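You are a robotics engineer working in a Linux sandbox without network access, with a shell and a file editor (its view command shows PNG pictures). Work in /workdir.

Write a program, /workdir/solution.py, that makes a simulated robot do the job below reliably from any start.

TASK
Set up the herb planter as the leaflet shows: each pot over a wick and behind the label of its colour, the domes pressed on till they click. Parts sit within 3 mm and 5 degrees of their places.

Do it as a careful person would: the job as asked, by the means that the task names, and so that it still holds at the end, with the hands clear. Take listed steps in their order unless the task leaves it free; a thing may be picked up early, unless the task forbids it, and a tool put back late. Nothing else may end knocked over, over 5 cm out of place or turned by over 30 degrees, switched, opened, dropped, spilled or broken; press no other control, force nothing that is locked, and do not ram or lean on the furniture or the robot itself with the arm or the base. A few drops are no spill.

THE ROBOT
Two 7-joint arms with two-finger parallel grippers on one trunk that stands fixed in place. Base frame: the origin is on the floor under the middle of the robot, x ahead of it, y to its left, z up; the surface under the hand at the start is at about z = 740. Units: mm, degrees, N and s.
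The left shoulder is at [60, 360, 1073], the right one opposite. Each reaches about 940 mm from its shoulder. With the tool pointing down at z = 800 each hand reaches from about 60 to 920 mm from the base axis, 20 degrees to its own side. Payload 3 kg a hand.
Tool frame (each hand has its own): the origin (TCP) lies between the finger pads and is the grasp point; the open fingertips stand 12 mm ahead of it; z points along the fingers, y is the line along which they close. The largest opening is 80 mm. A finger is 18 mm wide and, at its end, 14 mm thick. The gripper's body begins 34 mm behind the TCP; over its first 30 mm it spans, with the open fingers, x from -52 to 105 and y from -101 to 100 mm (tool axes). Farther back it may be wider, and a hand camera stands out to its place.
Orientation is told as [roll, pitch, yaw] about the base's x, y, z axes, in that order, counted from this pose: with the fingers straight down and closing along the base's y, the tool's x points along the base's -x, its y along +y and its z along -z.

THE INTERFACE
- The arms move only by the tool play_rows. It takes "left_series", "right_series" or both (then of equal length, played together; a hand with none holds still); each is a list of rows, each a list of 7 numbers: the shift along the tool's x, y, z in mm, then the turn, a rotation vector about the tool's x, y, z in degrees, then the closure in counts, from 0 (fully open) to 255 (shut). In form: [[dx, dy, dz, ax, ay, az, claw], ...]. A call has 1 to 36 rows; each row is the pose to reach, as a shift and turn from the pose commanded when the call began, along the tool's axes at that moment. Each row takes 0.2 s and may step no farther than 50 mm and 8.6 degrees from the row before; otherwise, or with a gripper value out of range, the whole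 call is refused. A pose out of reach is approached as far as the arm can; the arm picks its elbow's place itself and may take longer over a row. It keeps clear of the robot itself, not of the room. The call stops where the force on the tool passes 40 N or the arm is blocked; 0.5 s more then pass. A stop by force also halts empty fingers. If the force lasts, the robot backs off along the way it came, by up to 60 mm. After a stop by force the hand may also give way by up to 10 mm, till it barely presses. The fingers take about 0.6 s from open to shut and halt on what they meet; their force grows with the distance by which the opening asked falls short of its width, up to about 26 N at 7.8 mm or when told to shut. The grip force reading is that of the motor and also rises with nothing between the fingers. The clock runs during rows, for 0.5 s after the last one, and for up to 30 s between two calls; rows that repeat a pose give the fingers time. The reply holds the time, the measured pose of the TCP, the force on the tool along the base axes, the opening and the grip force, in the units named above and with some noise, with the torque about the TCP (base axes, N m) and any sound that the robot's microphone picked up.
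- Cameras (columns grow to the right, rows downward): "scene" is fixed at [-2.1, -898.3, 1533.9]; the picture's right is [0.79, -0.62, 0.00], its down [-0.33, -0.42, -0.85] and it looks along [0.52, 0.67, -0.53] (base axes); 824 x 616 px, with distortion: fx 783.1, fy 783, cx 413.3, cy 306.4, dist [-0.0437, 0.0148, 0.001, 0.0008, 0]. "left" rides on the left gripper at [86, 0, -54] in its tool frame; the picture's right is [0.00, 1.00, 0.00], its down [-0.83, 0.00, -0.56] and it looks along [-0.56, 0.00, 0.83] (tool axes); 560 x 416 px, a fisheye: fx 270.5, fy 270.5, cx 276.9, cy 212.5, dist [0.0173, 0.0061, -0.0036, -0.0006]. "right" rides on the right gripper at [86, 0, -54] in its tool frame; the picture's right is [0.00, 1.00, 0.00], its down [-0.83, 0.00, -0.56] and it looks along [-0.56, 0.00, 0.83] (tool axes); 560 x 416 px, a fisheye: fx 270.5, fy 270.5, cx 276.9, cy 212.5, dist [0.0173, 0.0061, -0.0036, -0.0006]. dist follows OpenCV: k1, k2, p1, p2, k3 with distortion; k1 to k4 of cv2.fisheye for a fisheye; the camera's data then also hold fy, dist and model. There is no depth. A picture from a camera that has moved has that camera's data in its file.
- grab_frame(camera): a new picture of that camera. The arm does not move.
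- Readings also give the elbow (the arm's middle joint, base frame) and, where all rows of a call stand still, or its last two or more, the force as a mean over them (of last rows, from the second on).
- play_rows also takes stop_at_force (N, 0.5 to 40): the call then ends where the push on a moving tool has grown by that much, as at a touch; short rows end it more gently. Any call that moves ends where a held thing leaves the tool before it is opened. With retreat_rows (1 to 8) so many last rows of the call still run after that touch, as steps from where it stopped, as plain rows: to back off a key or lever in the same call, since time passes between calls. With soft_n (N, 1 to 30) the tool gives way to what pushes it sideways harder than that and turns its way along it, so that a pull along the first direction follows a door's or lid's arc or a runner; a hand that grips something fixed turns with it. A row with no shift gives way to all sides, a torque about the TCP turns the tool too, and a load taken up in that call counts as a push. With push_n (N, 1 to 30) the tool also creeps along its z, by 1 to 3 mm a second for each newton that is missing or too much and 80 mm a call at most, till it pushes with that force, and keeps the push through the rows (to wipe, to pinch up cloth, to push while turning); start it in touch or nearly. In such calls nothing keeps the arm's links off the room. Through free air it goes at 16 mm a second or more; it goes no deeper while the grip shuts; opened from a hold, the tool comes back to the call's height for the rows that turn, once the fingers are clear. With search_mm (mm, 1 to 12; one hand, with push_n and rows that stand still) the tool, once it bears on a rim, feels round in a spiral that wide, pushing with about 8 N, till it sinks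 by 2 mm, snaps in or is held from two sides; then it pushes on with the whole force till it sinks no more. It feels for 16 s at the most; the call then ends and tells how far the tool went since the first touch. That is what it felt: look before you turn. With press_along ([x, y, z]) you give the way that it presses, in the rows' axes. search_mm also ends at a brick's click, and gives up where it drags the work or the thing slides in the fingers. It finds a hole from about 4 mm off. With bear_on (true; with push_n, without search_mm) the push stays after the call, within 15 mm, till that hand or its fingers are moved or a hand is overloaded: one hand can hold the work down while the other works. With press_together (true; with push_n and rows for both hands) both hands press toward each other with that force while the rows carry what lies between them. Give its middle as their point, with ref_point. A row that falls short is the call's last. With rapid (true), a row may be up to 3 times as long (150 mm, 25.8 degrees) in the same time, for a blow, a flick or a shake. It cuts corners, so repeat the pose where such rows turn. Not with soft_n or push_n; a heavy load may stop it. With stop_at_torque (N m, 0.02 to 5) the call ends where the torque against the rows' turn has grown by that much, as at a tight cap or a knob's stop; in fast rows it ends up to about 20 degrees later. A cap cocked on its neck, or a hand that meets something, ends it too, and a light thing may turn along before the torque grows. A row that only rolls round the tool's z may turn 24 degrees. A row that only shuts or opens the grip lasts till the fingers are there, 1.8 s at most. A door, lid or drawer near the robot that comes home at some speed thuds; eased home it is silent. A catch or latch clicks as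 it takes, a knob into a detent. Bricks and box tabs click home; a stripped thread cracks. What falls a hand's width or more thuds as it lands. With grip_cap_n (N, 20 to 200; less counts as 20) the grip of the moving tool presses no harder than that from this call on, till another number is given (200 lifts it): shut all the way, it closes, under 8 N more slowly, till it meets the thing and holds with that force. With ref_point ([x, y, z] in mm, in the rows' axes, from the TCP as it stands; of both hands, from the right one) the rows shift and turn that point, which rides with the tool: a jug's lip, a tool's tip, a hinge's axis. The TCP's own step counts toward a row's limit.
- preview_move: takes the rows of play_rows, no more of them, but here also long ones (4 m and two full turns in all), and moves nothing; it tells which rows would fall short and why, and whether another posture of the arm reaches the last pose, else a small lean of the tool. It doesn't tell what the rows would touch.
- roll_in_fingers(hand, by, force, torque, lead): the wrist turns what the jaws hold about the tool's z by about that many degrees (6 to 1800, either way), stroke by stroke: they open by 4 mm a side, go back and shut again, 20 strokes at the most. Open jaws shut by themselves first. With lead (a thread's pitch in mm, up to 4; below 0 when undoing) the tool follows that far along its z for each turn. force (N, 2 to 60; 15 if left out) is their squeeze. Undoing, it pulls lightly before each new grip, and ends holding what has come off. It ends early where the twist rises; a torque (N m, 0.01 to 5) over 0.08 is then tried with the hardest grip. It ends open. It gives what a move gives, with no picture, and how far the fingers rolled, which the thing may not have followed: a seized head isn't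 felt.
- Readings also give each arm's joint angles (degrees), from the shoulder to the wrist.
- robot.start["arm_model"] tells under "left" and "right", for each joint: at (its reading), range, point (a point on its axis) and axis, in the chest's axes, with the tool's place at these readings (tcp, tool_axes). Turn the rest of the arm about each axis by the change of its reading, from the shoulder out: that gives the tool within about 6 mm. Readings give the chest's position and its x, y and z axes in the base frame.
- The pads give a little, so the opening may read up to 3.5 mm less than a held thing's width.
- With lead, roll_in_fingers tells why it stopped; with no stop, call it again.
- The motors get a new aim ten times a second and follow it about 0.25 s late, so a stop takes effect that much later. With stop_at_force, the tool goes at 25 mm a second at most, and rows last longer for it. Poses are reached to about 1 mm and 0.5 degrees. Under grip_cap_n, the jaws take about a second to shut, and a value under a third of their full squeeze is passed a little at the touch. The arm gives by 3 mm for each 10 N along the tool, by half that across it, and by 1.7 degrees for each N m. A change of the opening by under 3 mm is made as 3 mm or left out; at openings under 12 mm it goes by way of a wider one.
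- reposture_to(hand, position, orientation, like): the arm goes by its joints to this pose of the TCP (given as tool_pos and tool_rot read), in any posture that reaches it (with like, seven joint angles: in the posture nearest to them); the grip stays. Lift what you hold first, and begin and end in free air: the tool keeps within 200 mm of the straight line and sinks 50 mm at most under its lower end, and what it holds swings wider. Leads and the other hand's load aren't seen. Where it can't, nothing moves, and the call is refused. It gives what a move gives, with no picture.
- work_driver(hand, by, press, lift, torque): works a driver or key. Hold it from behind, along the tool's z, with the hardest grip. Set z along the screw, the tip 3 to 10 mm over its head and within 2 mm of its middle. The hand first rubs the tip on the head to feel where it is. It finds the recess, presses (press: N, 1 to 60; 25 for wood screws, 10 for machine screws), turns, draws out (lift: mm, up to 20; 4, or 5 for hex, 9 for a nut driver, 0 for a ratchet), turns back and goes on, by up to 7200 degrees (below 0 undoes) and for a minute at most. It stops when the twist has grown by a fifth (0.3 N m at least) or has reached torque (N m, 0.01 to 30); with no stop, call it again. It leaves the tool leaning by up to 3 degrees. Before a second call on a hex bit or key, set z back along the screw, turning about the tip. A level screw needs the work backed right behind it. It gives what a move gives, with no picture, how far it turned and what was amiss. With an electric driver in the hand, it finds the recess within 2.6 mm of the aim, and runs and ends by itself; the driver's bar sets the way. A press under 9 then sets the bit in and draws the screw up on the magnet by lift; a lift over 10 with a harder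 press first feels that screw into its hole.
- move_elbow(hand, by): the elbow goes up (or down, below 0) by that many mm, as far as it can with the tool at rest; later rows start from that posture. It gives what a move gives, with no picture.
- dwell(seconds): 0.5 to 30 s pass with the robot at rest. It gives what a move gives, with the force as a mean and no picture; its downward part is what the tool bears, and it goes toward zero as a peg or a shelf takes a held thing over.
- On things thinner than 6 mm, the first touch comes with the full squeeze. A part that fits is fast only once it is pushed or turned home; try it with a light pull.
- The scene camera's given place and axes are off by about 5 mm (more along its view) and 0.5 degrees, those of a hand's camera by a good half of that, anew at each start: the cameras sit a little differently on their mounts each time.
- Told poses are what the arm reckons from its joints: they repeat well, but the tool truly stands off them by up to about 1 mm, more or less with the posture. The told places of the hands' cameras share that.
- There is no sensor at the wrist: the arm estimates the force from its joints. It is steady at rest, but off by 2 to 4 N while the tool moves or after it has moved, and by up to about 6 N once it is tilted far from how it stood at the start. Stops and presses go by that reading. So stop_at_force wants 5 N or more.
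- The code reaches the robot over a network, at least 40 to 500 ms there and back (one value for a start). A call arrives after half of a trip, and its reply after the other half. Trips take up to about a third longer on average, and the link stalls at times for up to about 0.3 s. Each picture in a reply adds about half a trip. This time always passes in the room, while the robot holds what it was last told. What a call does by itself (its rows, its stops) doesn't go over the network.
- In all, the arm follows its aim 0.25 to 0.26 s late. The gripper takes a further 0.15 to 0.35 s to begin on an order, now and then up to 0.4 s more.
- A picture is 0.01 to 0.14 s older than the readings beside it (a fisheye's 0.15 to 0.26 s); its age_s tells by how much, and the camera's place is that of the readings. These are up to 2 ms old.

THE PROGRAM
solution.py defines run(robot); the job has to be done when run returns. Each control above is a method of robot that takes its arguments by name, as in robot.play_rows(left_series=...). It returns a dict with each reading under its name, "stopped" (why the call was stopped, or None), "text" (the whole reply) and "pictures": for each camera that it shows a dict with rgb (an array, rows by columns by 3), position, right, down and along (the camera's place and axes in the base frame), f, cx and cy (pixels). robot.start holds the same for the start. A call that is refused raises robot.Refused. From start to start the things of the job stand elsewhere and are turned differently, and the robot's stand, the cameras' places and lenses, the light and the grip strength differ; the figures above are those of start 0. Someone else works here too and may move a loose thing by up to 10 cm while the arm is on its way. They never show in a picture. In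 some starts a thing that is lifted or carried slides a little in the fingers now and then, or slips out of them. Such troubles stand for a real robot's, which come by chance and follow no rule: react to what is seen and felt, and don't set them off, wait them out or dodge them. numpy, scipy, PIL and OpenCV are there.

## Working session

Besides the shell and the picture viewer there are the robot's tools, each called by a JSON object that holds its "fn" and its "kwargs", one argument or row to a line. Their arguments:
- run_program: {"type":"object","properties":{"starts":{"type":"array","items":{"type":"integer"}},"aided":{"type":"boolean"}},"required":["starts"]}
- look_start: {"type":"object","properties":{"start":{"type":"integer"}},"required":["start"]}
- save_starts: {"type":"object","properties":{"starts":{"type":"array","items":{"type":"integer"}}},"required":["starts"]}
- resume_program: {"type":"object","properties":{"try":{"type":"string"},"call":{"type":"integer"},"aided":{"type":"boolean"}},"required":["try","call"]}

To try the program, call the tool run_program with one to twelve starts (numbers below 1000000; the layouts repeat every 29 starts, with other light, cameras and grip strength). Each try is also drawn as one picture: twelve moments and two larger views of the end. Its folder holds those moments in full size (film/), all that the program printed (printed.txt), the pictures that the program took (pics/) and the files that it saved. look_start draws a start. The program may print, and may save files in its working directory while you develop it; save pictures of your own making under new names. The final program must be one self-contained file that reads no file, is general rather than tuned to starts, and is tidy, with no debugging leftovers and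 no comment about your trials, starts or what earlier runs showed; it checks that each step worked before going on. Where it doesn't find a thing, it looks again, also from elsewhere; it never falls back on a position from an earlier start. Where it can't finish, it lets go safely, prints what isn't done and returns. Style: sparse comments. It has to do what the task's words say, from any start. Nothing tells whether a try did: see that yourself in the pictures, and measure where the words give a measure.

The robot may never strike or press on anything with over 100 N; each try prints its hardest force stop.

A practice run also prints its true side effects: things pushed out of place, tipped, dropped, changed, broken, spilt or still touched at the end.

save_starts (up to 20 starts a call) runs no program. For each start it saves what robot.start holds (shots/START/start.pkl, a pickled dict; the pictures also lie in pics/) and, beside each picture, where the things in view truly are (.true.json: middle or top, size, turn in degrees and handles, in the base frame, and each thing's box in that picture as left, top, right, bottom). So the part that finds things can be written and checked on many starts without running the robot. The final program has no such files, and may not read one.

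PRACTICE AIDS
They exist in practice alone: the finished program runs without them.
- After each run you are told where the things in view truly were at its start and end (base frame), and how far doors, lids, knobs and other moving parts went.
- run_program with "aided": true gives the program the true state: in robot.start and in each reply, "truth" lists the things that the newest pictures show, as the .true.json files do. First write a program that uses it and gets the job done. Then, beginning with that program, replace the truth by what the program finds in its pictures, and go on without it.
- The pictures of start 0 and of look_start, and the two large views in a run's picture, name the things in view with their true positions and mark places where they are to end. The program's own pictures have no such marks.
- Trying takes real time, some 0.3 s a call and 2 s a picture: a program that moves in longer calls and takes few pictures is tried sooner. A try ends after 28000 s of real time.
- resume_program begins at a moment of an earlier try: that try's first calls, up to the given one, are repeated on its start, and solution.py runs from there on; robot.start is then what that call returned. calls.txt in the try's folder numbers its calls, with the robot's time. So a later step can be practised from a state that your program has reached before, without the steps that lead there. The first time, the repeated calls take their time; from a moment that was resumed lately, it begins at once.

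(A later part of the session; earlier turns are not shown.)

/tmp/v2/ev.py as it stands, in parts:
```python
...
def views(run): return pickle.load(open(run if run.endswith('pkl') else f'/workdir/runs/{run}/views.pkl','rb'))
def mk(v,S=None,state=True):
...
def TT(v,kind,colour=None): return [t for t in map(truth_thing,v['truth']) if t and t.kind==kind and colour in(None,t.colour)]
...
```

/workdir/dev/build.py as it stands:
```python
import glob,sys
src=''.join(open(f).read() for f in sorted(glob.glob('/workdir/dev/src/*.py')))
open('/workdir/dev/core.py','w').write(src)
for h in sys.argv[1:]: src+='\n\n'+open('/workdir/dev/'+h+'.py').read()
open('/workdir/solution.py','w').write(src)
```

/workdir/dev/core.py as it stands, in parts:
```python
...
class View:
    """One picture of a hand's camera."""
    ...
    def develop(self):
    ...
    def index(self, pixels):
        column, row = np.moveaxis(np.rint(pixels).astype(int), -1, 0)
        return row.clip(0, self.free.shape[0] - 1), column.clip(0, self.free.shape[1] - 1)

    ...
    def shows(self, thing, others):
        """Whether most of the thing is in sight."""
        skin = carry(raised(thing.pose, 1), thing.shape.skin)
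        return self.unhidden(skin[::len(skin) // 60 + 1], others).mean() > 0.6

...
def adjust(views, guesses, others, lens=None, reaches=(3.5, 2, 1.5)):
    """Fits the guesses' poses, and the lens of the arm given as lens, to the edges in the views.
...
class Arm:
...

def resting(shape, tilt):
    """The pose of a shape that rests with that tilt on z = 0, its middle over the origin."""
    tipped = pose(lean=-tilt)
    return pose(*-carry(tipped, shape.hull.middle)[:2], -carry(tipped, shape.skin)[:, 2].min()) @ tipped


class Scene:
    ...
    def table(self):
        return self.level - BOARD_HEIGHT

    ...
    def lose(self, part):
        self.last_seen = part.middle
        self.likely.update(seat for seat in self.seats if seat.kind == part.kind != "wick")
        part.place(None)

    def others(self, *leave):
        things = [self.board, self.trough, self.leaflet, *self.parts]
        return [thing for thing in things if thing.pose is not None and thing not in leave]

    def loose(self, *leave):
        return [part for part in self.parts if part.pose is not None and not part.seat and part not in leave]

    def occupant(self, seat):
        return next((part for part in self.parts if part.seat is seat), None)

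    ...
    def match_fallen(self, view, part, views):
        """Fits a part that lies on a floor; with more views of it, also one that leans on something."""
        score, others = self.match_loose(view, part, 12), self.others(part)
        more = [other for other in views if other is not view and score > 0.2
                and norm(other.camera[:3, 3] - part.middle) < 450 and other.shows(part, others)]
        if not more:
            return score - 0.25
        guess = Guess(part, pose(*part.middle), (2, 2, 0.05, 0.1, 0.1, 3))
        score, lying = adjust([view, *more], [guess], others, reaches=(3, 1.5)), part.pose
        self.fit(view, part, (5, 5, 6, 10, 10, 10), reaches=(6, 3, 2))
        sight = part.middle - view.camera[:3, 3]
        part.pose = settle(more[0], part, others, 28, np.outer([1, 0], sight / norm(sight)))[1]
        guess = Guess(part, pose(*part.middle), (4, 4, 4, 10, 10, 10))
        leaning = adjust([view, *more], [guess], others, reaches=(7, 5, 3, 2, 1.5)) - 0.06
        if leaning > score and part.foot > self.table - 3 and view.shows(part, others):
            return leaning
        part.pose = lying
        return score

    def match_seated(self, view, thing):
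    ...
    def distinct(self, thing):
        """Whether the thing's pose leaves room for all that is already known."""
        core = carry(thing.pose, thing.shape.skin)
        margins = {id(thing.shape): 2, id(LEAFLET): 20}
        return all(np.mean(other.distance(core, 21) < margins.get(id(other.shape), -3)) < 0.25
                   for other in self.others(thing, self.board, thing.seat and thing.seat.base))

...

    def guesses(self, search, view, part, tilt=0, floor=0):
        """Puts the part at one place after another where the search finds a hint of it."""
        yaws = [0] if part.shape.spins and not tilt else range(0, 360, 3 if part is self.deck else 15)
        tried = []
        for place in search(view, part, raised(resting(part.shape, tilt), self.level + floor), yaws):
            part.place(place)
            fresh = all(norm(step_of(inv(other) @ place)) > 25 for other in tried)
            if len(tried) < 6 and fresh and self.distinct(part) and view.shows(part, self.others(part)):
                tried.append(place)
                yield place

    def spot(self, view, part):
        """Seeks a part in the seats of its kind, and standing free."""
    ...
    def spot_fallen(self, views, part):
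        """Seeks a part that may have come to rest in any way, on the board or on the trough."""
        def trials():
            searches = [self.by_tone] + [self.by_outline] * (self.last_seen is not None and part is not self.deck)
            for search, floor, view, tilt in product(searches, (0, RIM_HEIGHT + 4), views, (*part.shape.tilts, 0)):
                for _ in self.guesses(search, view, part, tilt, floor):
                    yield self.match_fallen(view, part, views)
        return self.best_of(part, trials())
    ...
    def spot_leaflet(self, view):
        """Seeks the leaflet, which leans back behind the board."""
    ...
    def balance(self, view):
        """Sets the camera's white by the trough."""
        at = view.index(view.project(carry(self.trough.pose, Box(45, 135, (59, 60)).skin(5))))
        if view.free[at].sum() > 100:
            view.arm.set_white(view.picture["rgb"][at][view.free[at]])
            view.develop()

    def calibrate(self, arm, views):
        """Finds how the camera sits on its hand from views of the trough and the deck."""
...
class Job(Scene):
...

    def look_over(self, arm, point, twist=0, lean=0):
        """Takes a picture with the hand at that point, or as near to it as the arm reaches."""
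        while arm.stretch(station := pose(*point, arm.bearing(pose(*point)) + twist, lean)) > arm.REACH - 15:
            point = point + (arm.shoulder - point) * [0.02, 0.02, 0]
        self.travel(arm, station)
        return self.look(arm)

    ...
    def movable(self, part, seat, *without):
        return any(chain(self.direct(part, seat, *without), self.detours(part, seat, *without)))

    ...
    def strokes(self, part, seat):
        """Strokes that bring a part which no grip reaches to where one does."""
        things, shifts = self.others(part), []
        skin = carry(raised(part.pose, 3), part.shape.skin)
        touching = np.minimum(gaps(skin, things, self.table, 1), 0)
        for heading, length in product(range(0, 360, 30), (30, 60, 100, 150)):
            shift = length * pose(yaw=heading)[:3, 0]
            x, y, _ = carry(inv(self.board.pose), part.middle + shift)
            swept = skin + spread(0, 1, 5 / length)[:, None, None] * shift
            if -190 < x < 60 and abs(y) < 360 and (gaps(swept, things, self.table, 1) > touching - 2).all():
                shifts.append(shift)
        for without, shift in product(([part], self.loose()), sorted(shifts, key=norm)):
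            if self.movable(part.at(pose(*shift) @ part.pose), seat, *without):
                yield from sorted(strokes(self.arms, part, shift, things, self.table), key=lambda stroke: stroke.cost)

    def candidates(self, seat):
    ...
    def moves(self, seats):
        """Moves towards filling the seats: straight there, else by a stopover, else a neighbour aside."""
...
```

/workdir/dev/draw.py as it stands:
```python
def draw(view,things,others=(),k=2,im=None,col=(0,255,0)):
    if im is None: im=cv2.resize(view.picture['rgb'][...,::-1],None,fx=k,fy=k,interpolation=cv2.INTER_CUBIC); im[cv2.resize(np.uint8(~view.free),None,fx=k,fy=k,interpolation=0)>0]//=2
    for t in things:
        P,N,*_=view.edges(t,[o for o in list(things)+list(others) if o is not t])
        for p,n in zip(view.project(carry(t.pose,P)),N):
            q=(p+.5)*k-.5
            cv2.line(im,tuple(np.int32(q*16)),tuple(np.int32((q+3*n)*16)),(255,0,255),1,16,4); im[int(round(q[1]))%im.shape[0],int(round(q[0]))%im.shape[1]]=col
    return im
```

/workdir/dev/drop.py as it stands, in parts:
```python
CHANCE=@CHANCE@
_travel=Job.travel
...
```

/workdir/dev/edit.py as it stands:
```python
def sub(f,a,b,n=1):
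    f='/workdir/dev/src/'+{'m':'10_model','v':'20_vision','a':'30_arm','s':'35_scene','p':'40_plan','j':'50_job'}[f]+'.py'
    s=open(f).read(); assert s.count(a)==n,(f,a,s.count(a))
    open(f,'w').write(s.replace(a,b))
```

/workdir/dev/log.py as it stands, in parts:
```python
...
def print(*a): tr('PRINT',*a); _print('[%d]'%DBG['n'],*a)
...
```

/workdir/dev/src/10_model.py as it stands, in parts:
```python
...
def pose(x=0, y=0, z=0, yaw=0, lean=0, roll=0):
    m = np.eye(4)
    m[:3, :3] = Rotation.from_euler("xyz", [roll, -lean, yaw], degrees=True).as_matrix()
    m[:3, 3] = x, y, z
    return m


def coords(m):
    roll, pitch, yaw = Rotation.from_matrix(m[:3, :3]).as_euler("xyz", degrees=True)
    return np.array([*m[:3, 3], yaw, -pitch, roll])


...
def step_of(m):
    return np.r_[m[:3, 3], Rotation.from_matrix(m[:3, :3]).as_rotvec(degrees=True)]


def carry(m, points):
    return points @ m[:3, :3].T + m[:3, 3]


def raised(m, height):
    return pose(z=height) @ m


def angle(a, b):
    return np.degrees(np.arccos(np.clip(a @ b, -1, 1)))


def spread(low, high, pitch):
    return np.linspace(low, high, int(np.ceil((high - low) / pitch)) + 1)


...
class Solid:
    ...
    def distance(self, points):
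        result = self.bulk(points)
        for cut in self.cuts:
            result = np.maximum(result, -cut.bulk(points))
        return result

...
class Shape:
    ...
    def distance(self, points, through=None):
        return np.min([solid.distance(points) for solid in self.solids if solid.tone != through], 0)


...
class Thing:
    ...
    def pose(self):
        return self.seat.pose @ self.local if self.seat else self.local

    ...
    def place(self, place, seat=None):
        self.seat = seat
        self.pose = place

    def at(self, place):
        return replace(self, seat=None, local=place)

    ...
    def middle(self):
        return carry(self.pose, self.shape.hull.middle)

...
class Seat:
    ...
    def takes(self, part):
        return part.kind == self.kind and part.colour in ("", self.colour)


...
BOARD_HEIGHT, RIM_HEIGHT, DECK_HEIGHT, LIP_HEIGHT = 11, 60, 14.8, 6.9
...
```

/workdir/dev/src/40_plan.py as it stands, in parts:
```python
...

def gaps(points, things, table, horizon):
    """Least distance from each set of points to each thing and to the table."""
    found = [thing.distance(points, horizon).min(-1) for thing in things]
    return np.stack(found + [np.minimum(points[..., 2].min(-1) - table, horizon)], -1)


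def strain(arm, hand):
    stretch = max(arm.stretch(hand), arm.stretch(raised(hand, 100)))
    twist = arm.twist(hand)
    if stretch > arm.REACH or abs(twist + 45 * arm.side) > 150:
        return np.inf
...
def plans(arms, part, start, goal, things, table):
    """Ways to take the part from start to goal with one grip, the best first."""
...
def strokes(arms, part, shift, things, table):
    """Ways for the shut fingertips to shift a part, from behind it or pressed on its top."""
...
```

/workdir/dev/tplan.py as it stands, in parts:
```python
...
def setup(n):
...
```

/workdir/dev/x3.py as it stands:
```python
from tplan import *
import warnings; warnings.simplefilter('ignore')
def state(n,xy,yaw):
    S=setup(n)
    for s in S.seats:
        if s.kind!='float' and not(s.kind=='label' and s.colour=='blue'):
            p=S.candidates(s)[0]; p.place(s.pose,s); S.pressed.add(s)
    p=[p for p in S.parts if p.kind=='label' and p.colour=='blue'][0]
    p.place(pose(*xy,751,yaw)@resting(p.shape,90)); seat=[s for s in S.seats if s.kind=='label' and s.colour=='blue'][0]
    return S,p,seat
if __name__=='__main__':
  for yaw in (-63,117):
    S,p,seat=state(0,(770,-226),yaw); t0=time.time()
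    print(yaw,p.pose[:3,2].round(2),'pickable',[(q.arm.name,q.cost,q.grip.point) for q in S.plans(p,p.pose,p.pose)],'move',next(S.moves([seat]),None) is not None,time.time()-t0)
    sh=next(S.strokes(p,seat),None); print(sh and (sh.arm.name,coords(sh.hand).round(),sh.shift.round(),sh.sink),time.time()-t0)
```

View /workdir/dev/o.png

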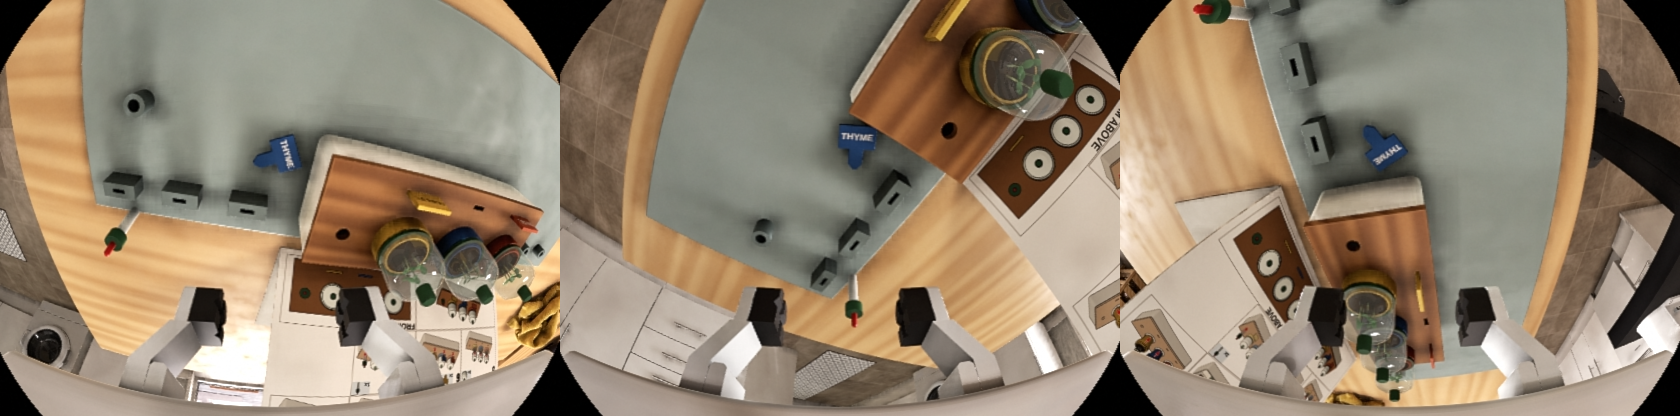

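```bash
cd /workdir/dev && cat ../runs/020_start3016/pics/483_right.json | head -c 900; echo; cat > x4.py <<'E'
from x3 import *
def fileview(S,path,gap=50):
    j=json.load(open(path+'.json')); j['rgb']=cv2.imread(path+'.png')[...,::-1].copy(); arm=S.arms['right' in path.split('/')[-1]]
    cam=pose(*j['position']); cam[:3,:3]=np.array([j['right'],j['down'],j['along']]).T
    p0=S.robot.start['pictures'][arm.name]; c0=pose(*p0['position']); c0[:3,:3]=np.array([p0['right'],p0['down'],p0['along']]).T
    a0=Arm(S.robot,arm.name); arm.pose=cam@inv(c0)@a0.pose; arm.gap=gap
    return View(j,arm)
if __name__=='__main__':
    S,p,seat=state(0,(770,-226),117); S.trough.pose=pose(787,-42,751,1)
    fl=S.parts[-1]; fl.place(pose(866,-383,751))
    vs=[fileview(S,f'/workdir/runs/020_start3016/pics/{n}_right') for n in (483,485,487)]
    S.balance(vs[0]); [v.develop() for v in vs]
    print(S.calibrate(S.arms[1],vs), step_of(S.arms[1].lens), coords(S.trough.pose)); print(S.spot_leaflet(vs[0]),coords(S.leaflet.pose))
    S.lose(p); t0=time.time(); print(S.spot_fallen(vs,p),p.middle,p.pose[:3,2].round(2),p.pose[:3,0].round(2),p.foot,time.time()-t0)
    print('pickable',[(q.arm.name,q.cost,q.grip.point) for q in S.plans(p,p.pose,p.pose)],'move',next(S.moves([seat]),None) is not None,time.time()-t0)
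    sh=next(S.strokes(p,seat),None); print(sh and (sh.arm.name,coords(sh.hand).round(),sh.shift.round(),sh.sink),time.time()-t0)
    pickle.dump((S.trough.pose,S.leaflet.pose,p.pose),open('x4.pkl','wb'))
E
python3 x4.py
```

```text
{"position": [666.0, -243.0, 1005.2], "right": [-0.1901, 0.9817, 0.0025], "down": [0.8094, 0.1552, 0.5664], "along": [0.5557, 0.1097, -0.8241], "f": 270.5, "cx": 276.9, "cy": 212.5, "fy": 270.5, "dist": [0.0173, 0.0061, -0.0036, -0.0006], "model": "fisheye", "age_s": 0.215}
False [-2.7  1.  -0.3 -0.   0.3  0.2] [789.  -39.6 751.    0.9  -0.   -0. ]
False [925. -45. 740.   0. -27.   0.]
True [ 874.4 -385.6  763. ] [-0. -0.  1.] [0.8 0.6 0. ] 740.0003257790507 7.028584957122803
pickable [] move True 8.03255009651184
None 8.059328079223633
```

```bash
cd /workdir/dev && cat > x5.py <<'E'
from x4 import *
S,p,seat=state(0,(770,-226),117); S.trough.pose=pose(787,-42,751,1)
fl=S.parts[-1]; fl.place(pose(866,-383,751))
vs=[fileview(S,f'/workdir/runs/020_start3016/pics/{n}_right') for n in (483,485,487)]
S.balance(vs[0]); [v.develop() for v in vs]; print(S.arms[1].balance)
S.lose(p)
for v in vs: print('spot',S.spot(v,p),p.pose is not None and (p.middle,p.seat and coords(p.seat.offset)))
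p.place(None)
mf=S.match_fallen
def f(view,part,views):
    a=part.middle; s=mf(view,part,views); print(vs.index(view),a.round(),'->',part.middle.round(),part.pose[:3,2].round(1),'%.2f'%s,S.distinct(part)); return s
S.match_fallen=f
print(S.spot_fallen(vs,p),p.middle)
E
python3 x5.py | head -50
```

```text
[0.7 1.  1.6]
spot True (array([ 826.6, -385.1,  777. ]), array([  35., -344.,    3.,    0.,   -0.,    0.]))
spot True (array([ 820.2, -241.3,  777. ]), array([  35., -200.,    3.,    0.,   -0.,    0.]))
spot True (array([ 824.8, -386.1,  777. ]), array([  35., -344.,    3.,    0.,   -0.,    0.]))
0 [ 644. -419.  753.] -> [ 647. -431.  753.] [0.6 0.8 0. ] -0.12 True
0 [ 844. -429.  753.] -> [ 845. -425.  753.] [-1.   0.2  0. ] -0.00 True
0 [608.  47. 753.] -> [612.  51. 753.] [-0.1 -1.   0. ] -0.16 True
0 [650. 131. 753.] -> [652. 126. 753.] [ 0. -1. -0.] -0.17 True
0 [ 644. -419.  764.] -> [ 650. -422.  764.] [0.5 0.7 0.5] -0.05 True
0 [ 848. -421.  764.] -> [ 853. -420.  756.] [-0.5  0.9  0.2] 0.27 True
0 [664. 141. 764.] -> [668. 128. 764.] [ 0.4 -0.7  0.5] -0.17 True
0 [ 654. -419.  764.] -> [ 661. -419.  764.] [ 0.9  0.  -0.5] -0.07 True
0 [ 840. -419.  764.] -> [ 843. -416.  764.] [ 0.9  0.  -0.5] 0.22 True
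0 [ 622. -189.  764.] -> [ 630. -198.  764.] [-0.   0.9 -0.5] -0.19 True
0 [666.  99. 774.] -> [671. 109. 774.] [-0.  0.  1.] -0.13 True
0 [ 640. -389.  774.] -> [ 644. -387.  774.] [-0. -0.  1.] -0.11 True
0 [694. 129. 774.] -> [701. 148. 774.] [0. 0. 1.] -0.18 True
0 [ 642. -343.  774.] -> [ 652. -354.  774.] [ 0. -0.  1.] -0.18 True
1 [ 860. -220.  753.] -> [ 856. -214.  753.] [-0.3 -0.9 -0. ] 0.26 True
1 [ 598. -172.  753.] -> [ 593. -179.  753.] [ 1.  0. -0.] -0.12 True
1 [ 586. -416.  753.] -> [ 587. -418.  753.] [ 0.3  0.9 -0. ] -0.07 True
1 [ 846. -430.  753.] -> [ 846. -422.  753.] [-1.   0.1 -0. ] 0.15 True
1 [ 850. -210.  764.] -> [ 852. -203.  764.] [-0.7 -0.5  0.5] 0.25 True
1 [ 590. -418.  764.] -> [ 590. -419.  764.] [0.4 0.8 0.5] 0.03 True
1 [ 854. -418.  764.] -> [ 847. -419.  764.] [-0.4  0.8  0.5] 0.20 True
1 [ 596. -172.  764.] -> [ 583. -178.  764.] [0.9 0.  0.5] -0.11 True
1 [ 718. -594.  764.] -> [ 700. -593.  753.] [-0.   0.9  0.5] 0.14 True
1 [ 850. -214.  764.] -> [ 846. -231.  764.] [ 0.2 -0.8 -0.5] 0.23 True
1 [ 606. -170.  764.] -> [ 600. -174.  764.] [ 0.9  0.  -0.5] -0.07 True
1 [ 870. -388.  764.] -> [ 875. -409.  753.] [-0.5  0.7 -0.5] 0.20 True
1 [ 592. -394.  764.] -> [ 594. -395.  764.] [ 0.1  0.9 -0.5] -0.08 True
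1 [ 850. -414.  764.] -> [ 846. -417.  764.] [-0.  -0.9 -0.5] 0.43 True
1 [894. -18. 764.] -> [907.  -9. 753.] [ 0.7  0.6 -0.5] 0.12 False
1 [ 808. -470.  774.] -> [ 807. -480.  778.] [-0.  0.  1.] -0.25 True
1 [ 858. -364.  774.] -> [ 875. -383.  763.] [0. 0. 1.] 0.70 True
True [ 874.7 -383.5  763. ]
```

```bash
cd /workdir/dev && ls ../runs/020_start3016/pics/*.png | head -16 | xargs -n1 basename | tr '\n' ' '; cat > x5.py <<'E'
from x4 import *
D='/workdir/runs/020_start3016/pics/'
S=setup(0); names=sorted(f[:-4] for f in glob.glob(D+'*_right.png'))[1:5]
vs=[fileview(S,n,80) for n in names]; S.balance(vs[0]); [v.develop() for v in vs]
print(S.calibrate(S.arms[1],vs),step_of(S.arms[1].lens),coords(S.trough.pose),S.arms[1].balance); S.board.pose=S.trough.pose; print(S.spot_leaflet(vs[0]),coords(S.leaflet.pose))
lens,bal,B,L=S.arms[1].lens,S.arms[1].balance,S.board.pose,S.leaflet.pose
S,p,seat=state(0,(770,-226),117); S.board.pose=B; S.leaflet.pose=L; S.trough.pose=pose(787,-42,751,1); S.arms[1].lens,S.arms[1].balance=lens,bal
fl=S.parts[-1]; fl.place(pose(866,-383,751))
vs=[fileview(S,D+f'{n}_right') for n in (483,485,487)]
S.lose(p)
for v in vs: print('spot',S.spot(v,p),p.pose is not None and (p.middle,p.seat and coords(p.seat.offset)))
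t0=time.time(); print(S.spot_fallen(vs,p),p.middle,p.pose[:3,2].round(2),p.pose[:3,0].round(2),p.foot,time.time()-t0)
print('pickable',[(q.arm.name,q.cost,q.grip.point) for q in S.plans(p,p.pose,p.pose)],'move',next(S.moves([seat]),None) is not None,time.time()-t0)
sh=next(S.strokes(p,seat),None); print(sh and (sh.arm.name,coords(sh.hand).round(),sh.shift.round(),sh.sink),time.time()-t0)
pickle.dump((B,S.trough.pose,S.leaflet.pose,p.pose),open('x4.pkl','wb'))
E
python3 x5.py | head -50
```

```text
000_left.png 000_right.png 000_scene.png 004_left.png 007_left.png 009_left.png 012_left.png 016_right.png 019_right.png 021_right.png 024_right.png 026_right.png 030_left.png 033_left.png 039_left.png 042_left.png True [-3.5  0.6  1.3  0.1  0.4 -0.5] [790.  -44.5 751.    0.6   0.    0. ] [0.9 1.  1.1]
True [905.2  13.8 740.   -2.3 -27.    0. ]
spot False False
spot False False
spot False False
True [ 771.  -226.4  752.9] [-0.5  0.9  0.1] [-0.1  0.  -1. ] 749.4109191917571 140.07831954956055
pickable [] move False 144.45659637451172
None 210.3010070323944
```

```bash
cd /workdir/dev && nproc && uptime && cat > x6.py <<'E'
from x4 import *
B,T,L,P=pickle.load(open('x4.pkl','rb'))
S,p,seat=state(0,(770,-226),117); S.board.pose=B; S.leaflet.pose=L; S.trough.pose=T; p.place(P); S.parts[-1].place(pose(866,-383,751))
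print(p.foot,p.tilt)
part=p;self=S
things, shifts = self.others(part), []
skin = carry(raised(part.pose, 3), part.shape.skin)
touching = np.minimum(gaps(skin, things, self.table, 1), 0)
for heading, length in product(range(0, 360, 30), (30, 60, 100, 150)):
    shift = length * pose(yaw=heading)[:3, 0]
    x, y, _ = carry(inv(self.board.pose), part.middle + shift)
    swept = skin + spread(0, 1, 5 / length)[:, None, None] * shift
    if -190 < x < 60 and abs(y) < 360 and (gaps(swept, things, self.table, 1) > touching - 2).all():
        t0=time.time(); q=part.at(pose(*shift) @ part.pose)
        print(heading,length,'pickable',len(S.plans(q,q.pose,q.pose,part)),'movable',self.movable(q, seat, part),'strokes',len(list(strokes(self.arms, part, shift, things, self.table))),'%.1f'%(time.time()-t0))
E
python3 x6.py
```

```text
2
 12:49:43 up 16:09,  0 users,  load average: 0.78, 0.56, 0.24
749.4109191917571 86.04219082535491
0 30 pickable 0 movable False strokes 5 2.3
30 30 pickable 0 movable False strokes 0 2.5
60 30 pickable 0 movable False strokes 0 2.3
90 30 pickable 0 movable False strokes 0 2.5
150 30 pickable 0 movable False strokes 0 2.6
150 60 pickable 0 movable False strokes 0 2.8
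150 100 pickable 0 movable False strokes 0 2.8
150 150 pickable 0 movable False strokes 0 2.4
180 30 pickable 0 movable False strokes 7 2.6
180 60 pickable 0 movable False strokes 7 2.7
180 100 pickable 0 movable False strokes 7 2.7
180 150 pickable 0 movable False strokes 5 2.7
210 30 pickable 0 movable False strokes 6 2.5
210 60 pickable 0 movable False strokes 6 2.6
210 100 pickable 0 movable False strokes 6 2.5
210 150 pickable 0 movable False strokes 6 2.2
240 30 pickable 0 movable False strokes 6 2.3
240 60 pickable 0 movable False strokes 6 2.5
240 100 pickable 0 movable False strokes 5 2.5
240 150 pickable 0 movable False strokes 5 2.5
270 30 pickable 0 movable False strokes 6 2.6
270 60 pickable 0 movable False strokes 5 2.5
270 100 pickable 0 movable False strokes 5 2.2
270 150 pickable 0 movable False strokes 0 2.5
300 30 pickable 0 movable False strokes 7 2.5
300 60 pickable 0 movable False strokes 6 2.2
330 30 pickable 0 movable False strokes 6 2.3
```

```bash
cd /workdir/dev && python3 - <<'E'
from edit import sub
# gaps moves up to the scene section
sub('p','''def gaps(points, things, table, horizon):
    """Least distance from each set of points to each thing and to the table."""
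    found = [thing.distance(points, horizon).min(-1) for thing in things]
    return np.stack(found + [np.minimum(points[..., 2].min(-1) - table, horizon)], -1)


''','')
sub('s','''def resting(shape, tilt):
    """The pose of a shape that rests with that tilt on z = 0, its middle over the origin."""
    tipped = pose(lean=-tilt)
''','''def gaps(points, things, table, horizon):
    """Least distance from each set of points to each thing and to the table."""
    found = [thing.distance(points, horizon).min(-1) for thing in things]
    return np.stack(found + [np.minimum(points[..., 2].min(-1) - table, horizon)], -1)


def resting(shape, tilt, spin=0):
    """The pose of a shape that rests with that tilt on z = 0, its middle over the origin."""
    tipped = pose(lean=-tilt) @ pose(yaw=spin)
''')
sub('s','''        score, lying = adjust([view, *more], [guess], others, reaches=(3, 1.5)), part.pose
''','''        score, lying = adjust([view, *more], [guess], others, reaches=(3, 1.5)), part.at(part.pose)
''')
sub('s','''        if leaning > score and part.foot > self.table - 3 and view.shows(part, others):
            return leaning
        part.pose = lying
        return score
''','''        sunk = -gaps(carry(part.pose, part.shape.skin), [self.board, self.trough], self.table, 1).min()
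        if leaning < score or sunk > 5 or not view.shows(part, others):
            part.pose = lying.pose
            return score
        if angle(part.pose[2, :3], lying.pose[2, :3]) < 9 and abs(part.foot - lying.foot) < 5:
            part.pose = pose(*(part.middle - lying.middle)[:2]) @ lying.pose
        else:
            part.pose = raised(part.pose, max(sunk, 0))
        return leaning
''')
sub('s','''    def guesses(self, search, view, part, tilt=0, floor=0):
        """Puts the part at one place after another where the search finds a hint of it."""
        yaws = [0] if part.shape.spins and not tilt else range(0, 360, 3 if part is self.deck else 15)
        tried = []
        for place in search(view, part, raised(resting(part.shape, tilt), self.level + floor), yaws):
''','''    def guesses(self, search, view, part, floor=0, tilt=0, spin=0):
        """Puts the part at one place after another where the search finds a hint of it."""
        yaws = [0] if part.shape.spins and not tilt else range(0, 360, 3 if part is self.deck else 15)
        tried = []
        for place in search(view, part, raised(resting(part.shape, tilt, spin), self.level + floor), yaws):
''')
sub('s','''            for search, floor, view, tilt in product(searches, (0, RIM_HEIGHT + 4), views, (*part.shape.tilts, 0)):
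                for _ in self.guesses(search, view, part, tilt, floor):
''','''            ways = [(tilt, 0) for tilt in (*part.shape.tilts, 0)] + [(90, 90)] * (part.kind == "label")
            for search, floor, view, way in product(searches, (0, RIM_HEIGHT + 4), views, ways):
                for _ in self.guesses(search, view, part, floor, *way):
''')
sub('j','''        """Strokes that bring a part which no grip reaches to where one does."""
        things, shifts = self.others(part), []
''','''        """Strokes that bring a part which no grip reaches to where one does, else at least into the open."""
        def crowding(shift):
            above = np.array([[*(part.middle + shift)[:2], self.level + 40]])
            return norm(shift) / 3 - gaps(above, self.others(part, self.board), -np.inf, 70).min()

        things, shifts = self.others(part), []
''')
sub('j','''        for without, shift in product(([part], self.loose()), sorted(shifts, key=norm)):
            if self.movable(part.at(pose(*shift) @ part.pose), seat, *without):
                yield from sorted(strokes(self.arms, part, shift, things, self.table), key=lambda stroke: stroke.cost)
''','''        ways = [(shift, sorted(strokes(self.arms, part, shift, things, self.table), key=lambda stroke: stroke.cost))
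                for shift in sorted(shifts, key=norm)]
        for without, (shift, found) in product(([part], self.loose()), ways):
            if found and self.movable(part.at(pose(*shift) @ part.pose), seat, *without):
                yield from found
        for _, found in sorted(ways, key=lambda way: crowding(way[0])):
            yield from found
''')
E
cd .. && python3 dev/build.py && cd dev && cat tvis.py && timeout 560 python3 x5.py
```

```text
from ev import *
import warnings; warnings.simplefilter('ignore')
def cases():
  for run in sorted(glob.glob('/workdir/runs/01[34]*')):
    V=views(run+'/views.pkl'); D=[(i,v) for i,v in enumerate(V) if v['tag']=='dropped']; seen=[]
    for (i,a),(j,b) in zip(D[::2],D[1::2]):
        S,_=mk(a); part=S.parts[a['part']]
        c=[t for t in TT(b,part.kind,part.colour) if not any(norm(t.middle-m)<8 for m in seen) and not any(p.pose is not None and norm(p.middle-t.middle)<8 for p in S.parts if p.kind==part.kind)]
        seen+=[t.middle for t in c]
        if c and c[0].middle[2]>700: yield int(run.split('start')[1]),j,a,b,c[0]
def prep(a,b,t):
    S,va=mk(a); S,vb=mk(b,S); part=S.parts[a['part']]; S.likely|=set(S.seats); S.last_seen=a['last_seen']
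    T=[x for x in map(truth_thing,b['truth']) if x and norm(x.middle-t.middle)>1]
    for p in S.parts:
        if p is not part and not p.seat and p is not S.deck:
            c=[x for x in T if x.kind==p.kind and x.colour==p.colour and not any(q is not p and q.pose is not None and norm(q.middle-x.middle)<5 for q in S.parts)]
            if c: p.place(min(c,key=lambda x:0 if p.pose is None else norm(x.middle-p.middle)).pose)
    return S,va,vb,part
if __name__=='__main__':
  k=int(sys.argv[1]); ims=[]
  for n,j,a,b,t in [c for c in cases() if len(sys.argv)<3 or c[4].kind in sys.argv[2:]][k::2]:
    S,va,vb,part=prep(a,b,t); t0=time.time(); L=[]
    bo=S.best_of
    def spy(thing,trials):
        def g():
            for s in trials: L.append((s,norm(thing.middle-t.middle),S.distinct(thing))); yield s
        return bo(thing,g())
    S.best_of=spy
    how='up' if S.spot(va,part) or S.spot(vb,part) else 'fall' if S.spot_fallen([va,vb],part) else 'NONE'
    ang=None if part.pose is None else round(angle(part.pose[:3,2],t.pose[:3,2]))
    print(n,'v%d'%j,t,(t.middle-S.board.pose[:3,3]).round(),'tilt %.0f'%angle(t.pose[:3,2],UP),how,'err',None if part.pose is None else part.middle-t.middle,ang,'good %.2f bad %.2f'%(max([s for s,d,ok in L if d<8 and ok],default=0),max([s for s,d,ok in L if d>=8 and ok],default=0)),'%.0fs'%(time.time()-t0),flush=True)
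True [-3.5  0.6  1.3  0.1  0.4 -0.5] [790.  -44.5 751.    0.6   0.    0. ] [0.9 1.  1.1]
True [905.2  13.8 740.   -2.3 -27.    0. ]
spot False False
spot False False
spot False False
True [ 771.  -226.4  754.5] [-0.5  0.9  0.1] [-0.1  0.  -1. ] 750.9684919933745 189.08698844909668
pickable [] move False 193.46487021446228
('right', array([ 751., -209.,  774.,   90.,   15.,    0.]), array([-15., -26.,   0.]), 3) 215.71213936805725
```

```bash
cd /workdir/dev && python3 - <<'E'
from edit import sub
sub('s','''reaches=(7, 5, 3, 2, 1.5)) - 0.06
''','''reaches=(7, 5, 3, 2, 1.5))
''')
sub('s','''        if leaning < score or sunk > 5''','''        if leaning < score + 0.06 or sunk > 5''')
sub('s','''@ lying.pose
        else:
            part.pose = raised(part.pose, max(sunk, 0))
        return leaning
''','''@ lying.pose
            return leaning
        part.pose = raised(part.pose, max(sunk, 0))
        return leaning - 0.06
''')
E
cd .. && python3 dev/build.py && cd dev && cat > x7.py <<'E'
from ev import *
import warnings; warnings.simplefilter('ignore')
def replay(run,n,kind,colour):
    V=views(run); idx=[i for i,v in enumerate(V) if v['n']<=n and v['tag'].startswith('look_over')][-3:]
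    S=None; vs=[]
    for i in idx: S,v=mk(V[i],S); vs.append(v)
    part=[p for p in S.parts if p.kind==kind and p.colour==colour][0]; t=TT(V[idx[-1]],kind,colour)[0]
    for s in S.seats:
        if S.occupant(s): S.pressed.add(s)
    part.place(None); S.last_seen=t.middle+[15,10,0]; t0=time.time()
    ok=S.spot_fallen(vs,part); print(run,n,part,ok,(t.middle-S.board.pose[:3,3]).round(),'err',ok and part.middle-t.middle,'up',ok and part.pose[2,:3].round(2),'%.0fs'%(time.time()-t0),flush=True)
    if ok:
        seat=[s for s in S.seats if s.takes(part)][0]
        mv=next(S.moves([seat]),None); sh=None if mv else next(S.strokes(part,seat),None)
        print('  move',mv and (str(mv[0]),mv[1].grip.point),'stroke',sh and (sh.arm.name,coords(sh.hand).round(),sh.shift.round(),sh.sink),'%.0fs'%(time.time()-t0),flush=True)
for a in sys.argv[1:]:
    r,n,k,c=a.split(':'); replay(r,int(n),k,c)
E
(timeout 570 python3 x5.py > a.txt 2>&1; timeout 300 python3 x7.py 019_start211:385:label:blue >> a.txt 2>&1) & timeout 570 python3 x7.py 019_start204:590:label:yellow 019_start211:497:label:yellow; wait; cat a.txt
```

```text
019_start204 590 yellow label True [   4. -200.   18.] err [ 3.1  0.4 -0.2] up [-0.  1. -0.] 5s
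  move None stroke ('right', array([ 747., -156.,  800.,    0.,   -0.,    0.]), array([-15., -26.,   0.]), 3) 24s
019_start211 497 yellow label True [-10. -87.  86.] err [ 0.5  0.6 -0.3] up [ 0.  1. -0.] 157s
  move None stroke ('right', array([721., -73., 870.,  30., -15.,  -0.]), array([-100.,    0.,    0.]), 3) 177s
True [-3.5  0.6  1.3  0.1  0.4 -0.5] [790.  -44.5 751.    0.6   0.    0. ] [0.9 1.  1.1]
True [905.2  13.8 740.   -2.3 -27.    0. ]
spot False False
spot False False
spot False False
True [ 770.9 -226.3  752.8] [-0.5  0.9 -0. ] [ 0. -0. -1.] 750.977189542906 0.7221968173980713
pickable [('right', np.float64(21.13037987184605), (0, 0, 9))] move True 4.948485612869263
('right', array([ 734., -225.,  767.,   60.,   30.,    0.]), array([30.,  0.,  0.]), -1.5) 19.337414026260376
019_start211 385 blue label True [  16. -163.    7.] err [-0.4  0.2  0.2] up [-1.  -0.3  0. ] 173s
  move None stroke ('right', array([ 714., -155.,  768.,   90.,   30.,   -0.]), array([30.,  0.,  0.]), -1.5) 181s
```

```bash
cd /workdir/dev && (timeout 560 python3 tplan.py $(seq 0 14) > a.txt 2>&1 &) ; timeout 560 python3 tplan.py $(seq 15 28) > b.txt 2>&1; sleep 20; cat a.txt b.txt | cut -c1-170; cd .. && python3 dev/build.py truth log drop && sed -i "s/@CHANCE@/dict(label=.7,float=.5)/" solution.py
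```

```text
0 17s 
1 19s 
2 25s dome r c6 z59 -0/-0 via [-165.0, 34.0, 0.0, 0.0, -0.0]; float r c26 z66.5 29/-55
3 23s 
4 22s 
5 27s 
6 29s float r c16 z37 -4/-4 via [-206.0, 34.0, 6.0, 0.0, -84.0]; float r c23 z66.5 -24/60
7 25s 
8 21s 
9 25s 
10 26s deck l c23 z18 -10/-10; dome r c6 z59 -0/-0 via [-165.0, -68.0, 0.0, 0.0, -0.0]; float r c3 z66.5 -0/-0 via [-60.0, -320.0, 0.0, 0.0, -0.0]
11 28s 
12 22s 
13 24s deck r c20 z18 15/15; dome r c6 z59 -0/-0 via [-165.0, 0.0, 0.0, 0.0, -0.0]
14 28s 
15 21s 
16 22s 
17 26s 
18 25s 
19 27s float r c15 z66.5 1/1 via [-206.0, 34.0, 6.0, 0.0, -84.0]; float r c23 z66.5 -24/60
20 22s 
21 21s 
22 29s 
23 24s 
24 24s 
25 25s float r c22 z66.5 -29/55
26 27s 
27 27s 
28 24s float r c21 z66.5 -29/55
```

{"fn": "run_program", "kwargs": {
  "starts": [232,236,240],
  "aided": true
}}

```text
start 232: the program ran to its end; ended at 995 s after 447 calls; force stops 0; side effects: none; picture: runs/032_start232/film.png
truly, at the start (base frame, mm): wick stick middle [825.0, 160.0, 778.0], turned -90.0 degrees; wick stick middle [825.0, 222.0, 778.0], turned -90.0 degrees; wick stick middle [825.0, 284.0, 778.0], turned -90.0 degrees; oak deck middle [640.0, -45.0, 758.0], turned -90.0 degrees; orange herb pot middle [680.0, 275.0, 794.0], turned -90.0 degrees; blue herb pot middle [710.0, 168.0, 794.0], turned -25.0 degrees; yellow herb pot middle [630.0, 180.0, 794.0], turned -90.0 degrees; basil label middle [825.0, -317.0, 777.0], turned -90.0 degrees; thyme label middle [825.0, -389.0, 777.0], turned -90.0 degrees; parsley label middle [825.0, -245.0, 777.0], turned -90.0 degrees; level float middle [866.0, -383.0, 792.0], turned 76.0 degrees; clear dome middle [612.0, -261.0, 780.0], turned 82.0 degrees; clear dome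 middle [730.0, -265.0, 780.0], turned -90.0 degrees; clear dome middle [622.0, -353.0, 780.0], turned 74.0 degrees; herb planter board middle [720.0, -45.0, 758.0], turned -90.0 degrees; planter trough middle [790.0, -45.0, 781.0], turned -90.0 degrees
truly, at the end (base frame, mm): oak deck middle [789.0, -45.0, 811.0], turned -90.0 degrees; orange herb pot middle [804.0, 50.0, 820.0], turned -110.0 degrees; blue herb pot middle [803.0, -25.0, 820.0], turned -36.0 degrees; yellow herb pot middle [803.0, -100.0, 820.0], turned -110.0 degrees; basil label middle [751.0, 51.0, 820.0], turned 90.0 degrees; thyme label middle [751.0, -25.0, 820.0], turned 90.0 degrees; parsley label middle [751.0, -100.0, 820.0], turned -91.0 degrees; level float middle [805.0, -161.0, 810.0], turned 126.0 degrees; clear dome middle [804.0, 50.0, 865.0], turned 111.0 degrees; clear dome middle [803.0, -100.0, 865.0], turned -80.0 degrees; clear dome middle [803.0, -25.0, 865.0], turned 95.0 degrees; planter trough middle [790.0, -45.0, 781.0], turned -90.0 degrees; herb planter board middle [720.0, -45.0, 758.0], turned -90.0 degrees; herb planter leaflet middle [999.0, 10.0, 873.0], turned -93.0 degrees
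[218] the float has moved
[228] DROP orange label 11/22
[234] FOUND orange label [ -20. -101.   72.] tilt 92 err [0.1 0.9 2. ]
[244] DROP blue label 10/20
[250] FOUND blue label [ -19. -171.    2.] tilt 90 err [ 0.7  0.3 -0.2]
[336] the yellow label does not go home
[356] SHOVE orange label r [60. 45.] sink 3 [-30.   0.]
[369] FOUND orange label [ -49. -103.   70.] tilt 91 err [0.6 0.8 0.3]
[369] MOVE orange label r z 41 leans 36/-55 to label of the orange row
[392] SHOVE blue label r [90. 30.] sink 3 [-60.   0.]
[405] FOUND blue label [ -80. -171.    2.] tilt 90 err [-0.2  1.2 -0.2]
[405] MOVE blue label r z 41 leans -40/50 to label of the blue row
[447] left []
WWWDPPPDDD-------------LLLLF calls 447 views 130 t 993.8 cpu 463

start 236: the program ran to its end; ended at 937 s after 486 calls; force stops 0; side effects: none; picture: runs/032_start236/film.png
truly, at the start (base frame, mm): wick stick middle [725.0, 110.0, 778.0], turned -90.0 degrees; wick stick middle [725.0, 172.0, 778.0], turned -90.0 degrees; wick stick middle [725.0, 234.0, 778.0], turned -90.0 degrees; oak deck middle [540.0, -95.0, 758.0], turned -90.0 degrees; orange herb pot middle [568.0, 216.0, 794.0], turned 14.0 degrees; blue herb pot middle [630.0, 125.0, 794.0], turned -90.0 degrees; yellow herb pot middle [530.0, 130.0, 794.0], turned -90.0 degrees; basil label middle [725.0, -367.0, 777.0], turned -90.0 degrees; thyme label middle [725.0, -439.0, 777.0], turned -90.0 degrees; parsley label middle [725.0, -295.0, 777.0], turned -90.0 degrees; level float middle [691.0, -405.0, 792.0], turned 21.0 degrees; clear dome middle [530.0, -315.0, 780.0], turned -90.0 degrees; clear dome middle [614.0, -298.0, 780.0], turned 151.0 degrees; clear dome middle [530.0, -415.0, 780.0], turned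 -90.0 degrees; herb planter board middle [620.0, -95.0, 758.0], turned -90.0 degrees; planter trough middle [690.0, -95.0, 781.0], turned -90.0 degrees
truly, at the end (base frame, mm): oak deck middle [689.0, -95.0, 811.0], turned -90.0 degrees; orange herb pot middle [704.0, -1.0, 820.0], turned -5.0 degrees; blue herb pot middle [703.0, -75.0, 820.0], turned -99.0 degrees; yellow herb pot middle [705.0, -151.0, 820.0], turned -121.0 degrees; basil label middle [651.0, 0.0, 820.0], turned 90.0 degrees; thyme label middle [651.0, -74.0, 820.0], turned 91.0 degrees; parsley label middle [651.0, -149.0, 820.0], turned 90.0 degrees; level float middle [705.0, -210.0, 810.0], turned -18.0 degrees; clear dome middle [705.0, -151.0, 865.0], turned -82.0 degrees; clear dome middle [704.0, -1.0, 865.0], turned 172.0 degrees; clear dome middle [703.0, -75.0, 865.0], turned -59.0 degrees; planter trough middle [690.0, -95.0, 781.0], turned -90.0 degrees; herb planter board middle [620.0, -96.0, 758.0], turned -90.0 degrees; herb planter leaflet middle [897.0, 8.0, 873.0], turned -91.0 degrees
[232] DROP orange label 12/23
[239] FOUND orange label [-155. -162.    2.] tilt 90 err [ 0.2 -1.6 -0.2]
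[239] MOVE orange label r z 41 leans -40/50 to label of the orange row
[278] DROP blue label 12/20
[284] FOUND blue label [ -25. -115.   72.] tilt 86 err [0.7 0.3 2.3]
[284] MOVE blue label r z 41 leans -31/55 to label of the blue row
[323] DROP yellow label 6/13
[329] FOUND yellow label [   9. -242.   18.] tilt 78 err [ 3.6  2.3 -4.5]
[329] SHOVE yellow label r [30. -0.] sink 3 [-15.  26.]
[341] FOUND yellow label [ -23. -217.    2.] tilt 90 err [-0.  -0.3 -0.2]
[341] SHOVE yellow label r [60. -0.] sink 3 [-30.   0.]
[353] FOUND yellow label [ -53. -217.    2.] tilt 90 err [-0.  -0.3 -0.2]
[353] MOVE yellow label r z 9 leans -50/-50 to [-188.  102.    2.    0.  -90.]
[372] MOVE yellow label r z 41 leans -25/65 to label of the yellow row
[434] DROP float 6/11
[440] FOUND float [  19. -190.   10.] tilt 84 err [ 0.6 -0.5 -0.1]
[440] MOVE float r z 66.5 leans -26/-26 to [-206.  102.    6.   -0.  -84.]
[462] MOVE float r z 66.5 leans -19/65 to float
[486] left []
W-WWDPPPDDD-L-LL-----LFF calls 486 views 145 t 937.2 cpu 528

start 240: the program ran to its end; ended at 984 s after 397 calls; force stops 0; side effects: herbs gauge on the floor; picture: runs/032_start240/film.png
truly, at the start (base frame, mm): wick stick middle [775.0, 210.0, 778.0], turned -90.0 degrees; wick stick middle [775.0, 272.0, 778.0], turned -90.0 degrees; wick stick middle [775.0, 334.0, 778.0], turned -90.0 degrees; oak deck middle [590.0, 5.0, 758.0], turned -90.0 degrees; orange herb pot middle [630.0, 325.0, 794.0], turned -90.0 degrees; blue herb pot middle [680.0, 225.0, 794.0], turned -90.0 degrees; yellow herb pot middle [596.0, 214.0, 794.0], turned -123.0 degrees; basil label middle [775.0, -267.0, 777.0], turned -90.0 degrees; thyme label middle [775.0, -339.0, 777.0], turned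 -90.0 degrees; parsley label middle [775.0, -195.0, 777.0], turned -90.0 degrees; level float middle [513.0, -228.0, 781.0], turned 56.0 degrees; clear dome middle [604.0, -197.0, 780.0], turned 178.0 degrees; clear dome middle [680.0, -215.0, 780.0], turned -90.0 degrees; clear dome middle [580.0, -315.0, 780.0], turned -90.0 degrees; planter trough middle [740.0, 5.0, 781.0], turned -90.0 degrees; herb planter board middle [670.0, 5.0, 758.0], turned -90.0 degrees
truly, at the end (base frame, mm): oak deck middle [740.0, 6.0, 811.0], turned -90.0 degrees; orange herb pot middle [755.0, 102.0, 820.0], turned -109.0 degrees; blue herb pot middle [754.0, 25.0, 820.0], turned -110.0 degrees; yellow herb pot middle [754.0, -50.0, 820.0], turned -143.0 degrees; basil label middle [701.0, 101.0, 820.0], turned -90.0 degrees; thyme label middle [700.0, -196.0, 753.0], turned -98.0 degrees; parsley label middle [744.0, -100.0, 837.0], turned 6.0 degrees; level float middle [319.0, -664.0, 10.0], turned 175.0 degrees; clear dome middle [755.0, 102.0, 865.0], turned -151.0 degrees; clear dome middle [754.0, 25.0, 865.0], turned -70.0 degrees; clear dome middle [754.0, -50.0, 865.0], turned -70.0 degrees; herb planter board middle [670.0, 5.0, 758.0], turned -90.0 degrees
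[254] DROP blue label 8/20
[260] FOUND blue label [ -13. -216.    2.] tilt 90 err [ 0.1  0.3 -0.2]
[270] DROP yellow label 7/13
[276] FOUND yellow label [   4. -105.   86.] tilt 90 err [-0.5  0.6  0.3]
[276] SHOVE blue label r [60. 15.] sink 3 [-26.  15.]
[288] FOUND blue label [ -40. -202.    2.] tilt 90 err [-0.1 -0.2 -0.2]
[288] MOVE blue label l z 41 leans -50/40 to label of the blue row
[293] the left hand did not get there (it fell short)
[293] MOVE blue label l z 41 leans -50/40 to label of the blue row
[297] the left hand did not get there (it fell short)
[297] MOVE blue label l z 41 leans -50/40 to label of the blue row
[301] the left hand did not get there (it fell short)
[301] SKIP label [([-39.0, 96.0, 69.0], 0), ([-40.0, -201.0, 2.0], 90), ([4.0, -105.0, 86.0], 90)]
[301] MOVE float r z 66.5 leans -0/0 to [ -60. -320.    0.    0.   -0.]
[314] DROP float 9/15
[355] no float can be brought to its place
[397] no float can be brought to its place
[397] SKIP float [([-421.0, -669.0, -741.0], 84)]
[397] left ['label of the blue row', 'label of the yellow row', 'float']
WWWDPPPDDDL calls 397 views 125 t 983.9 cpu 573
```

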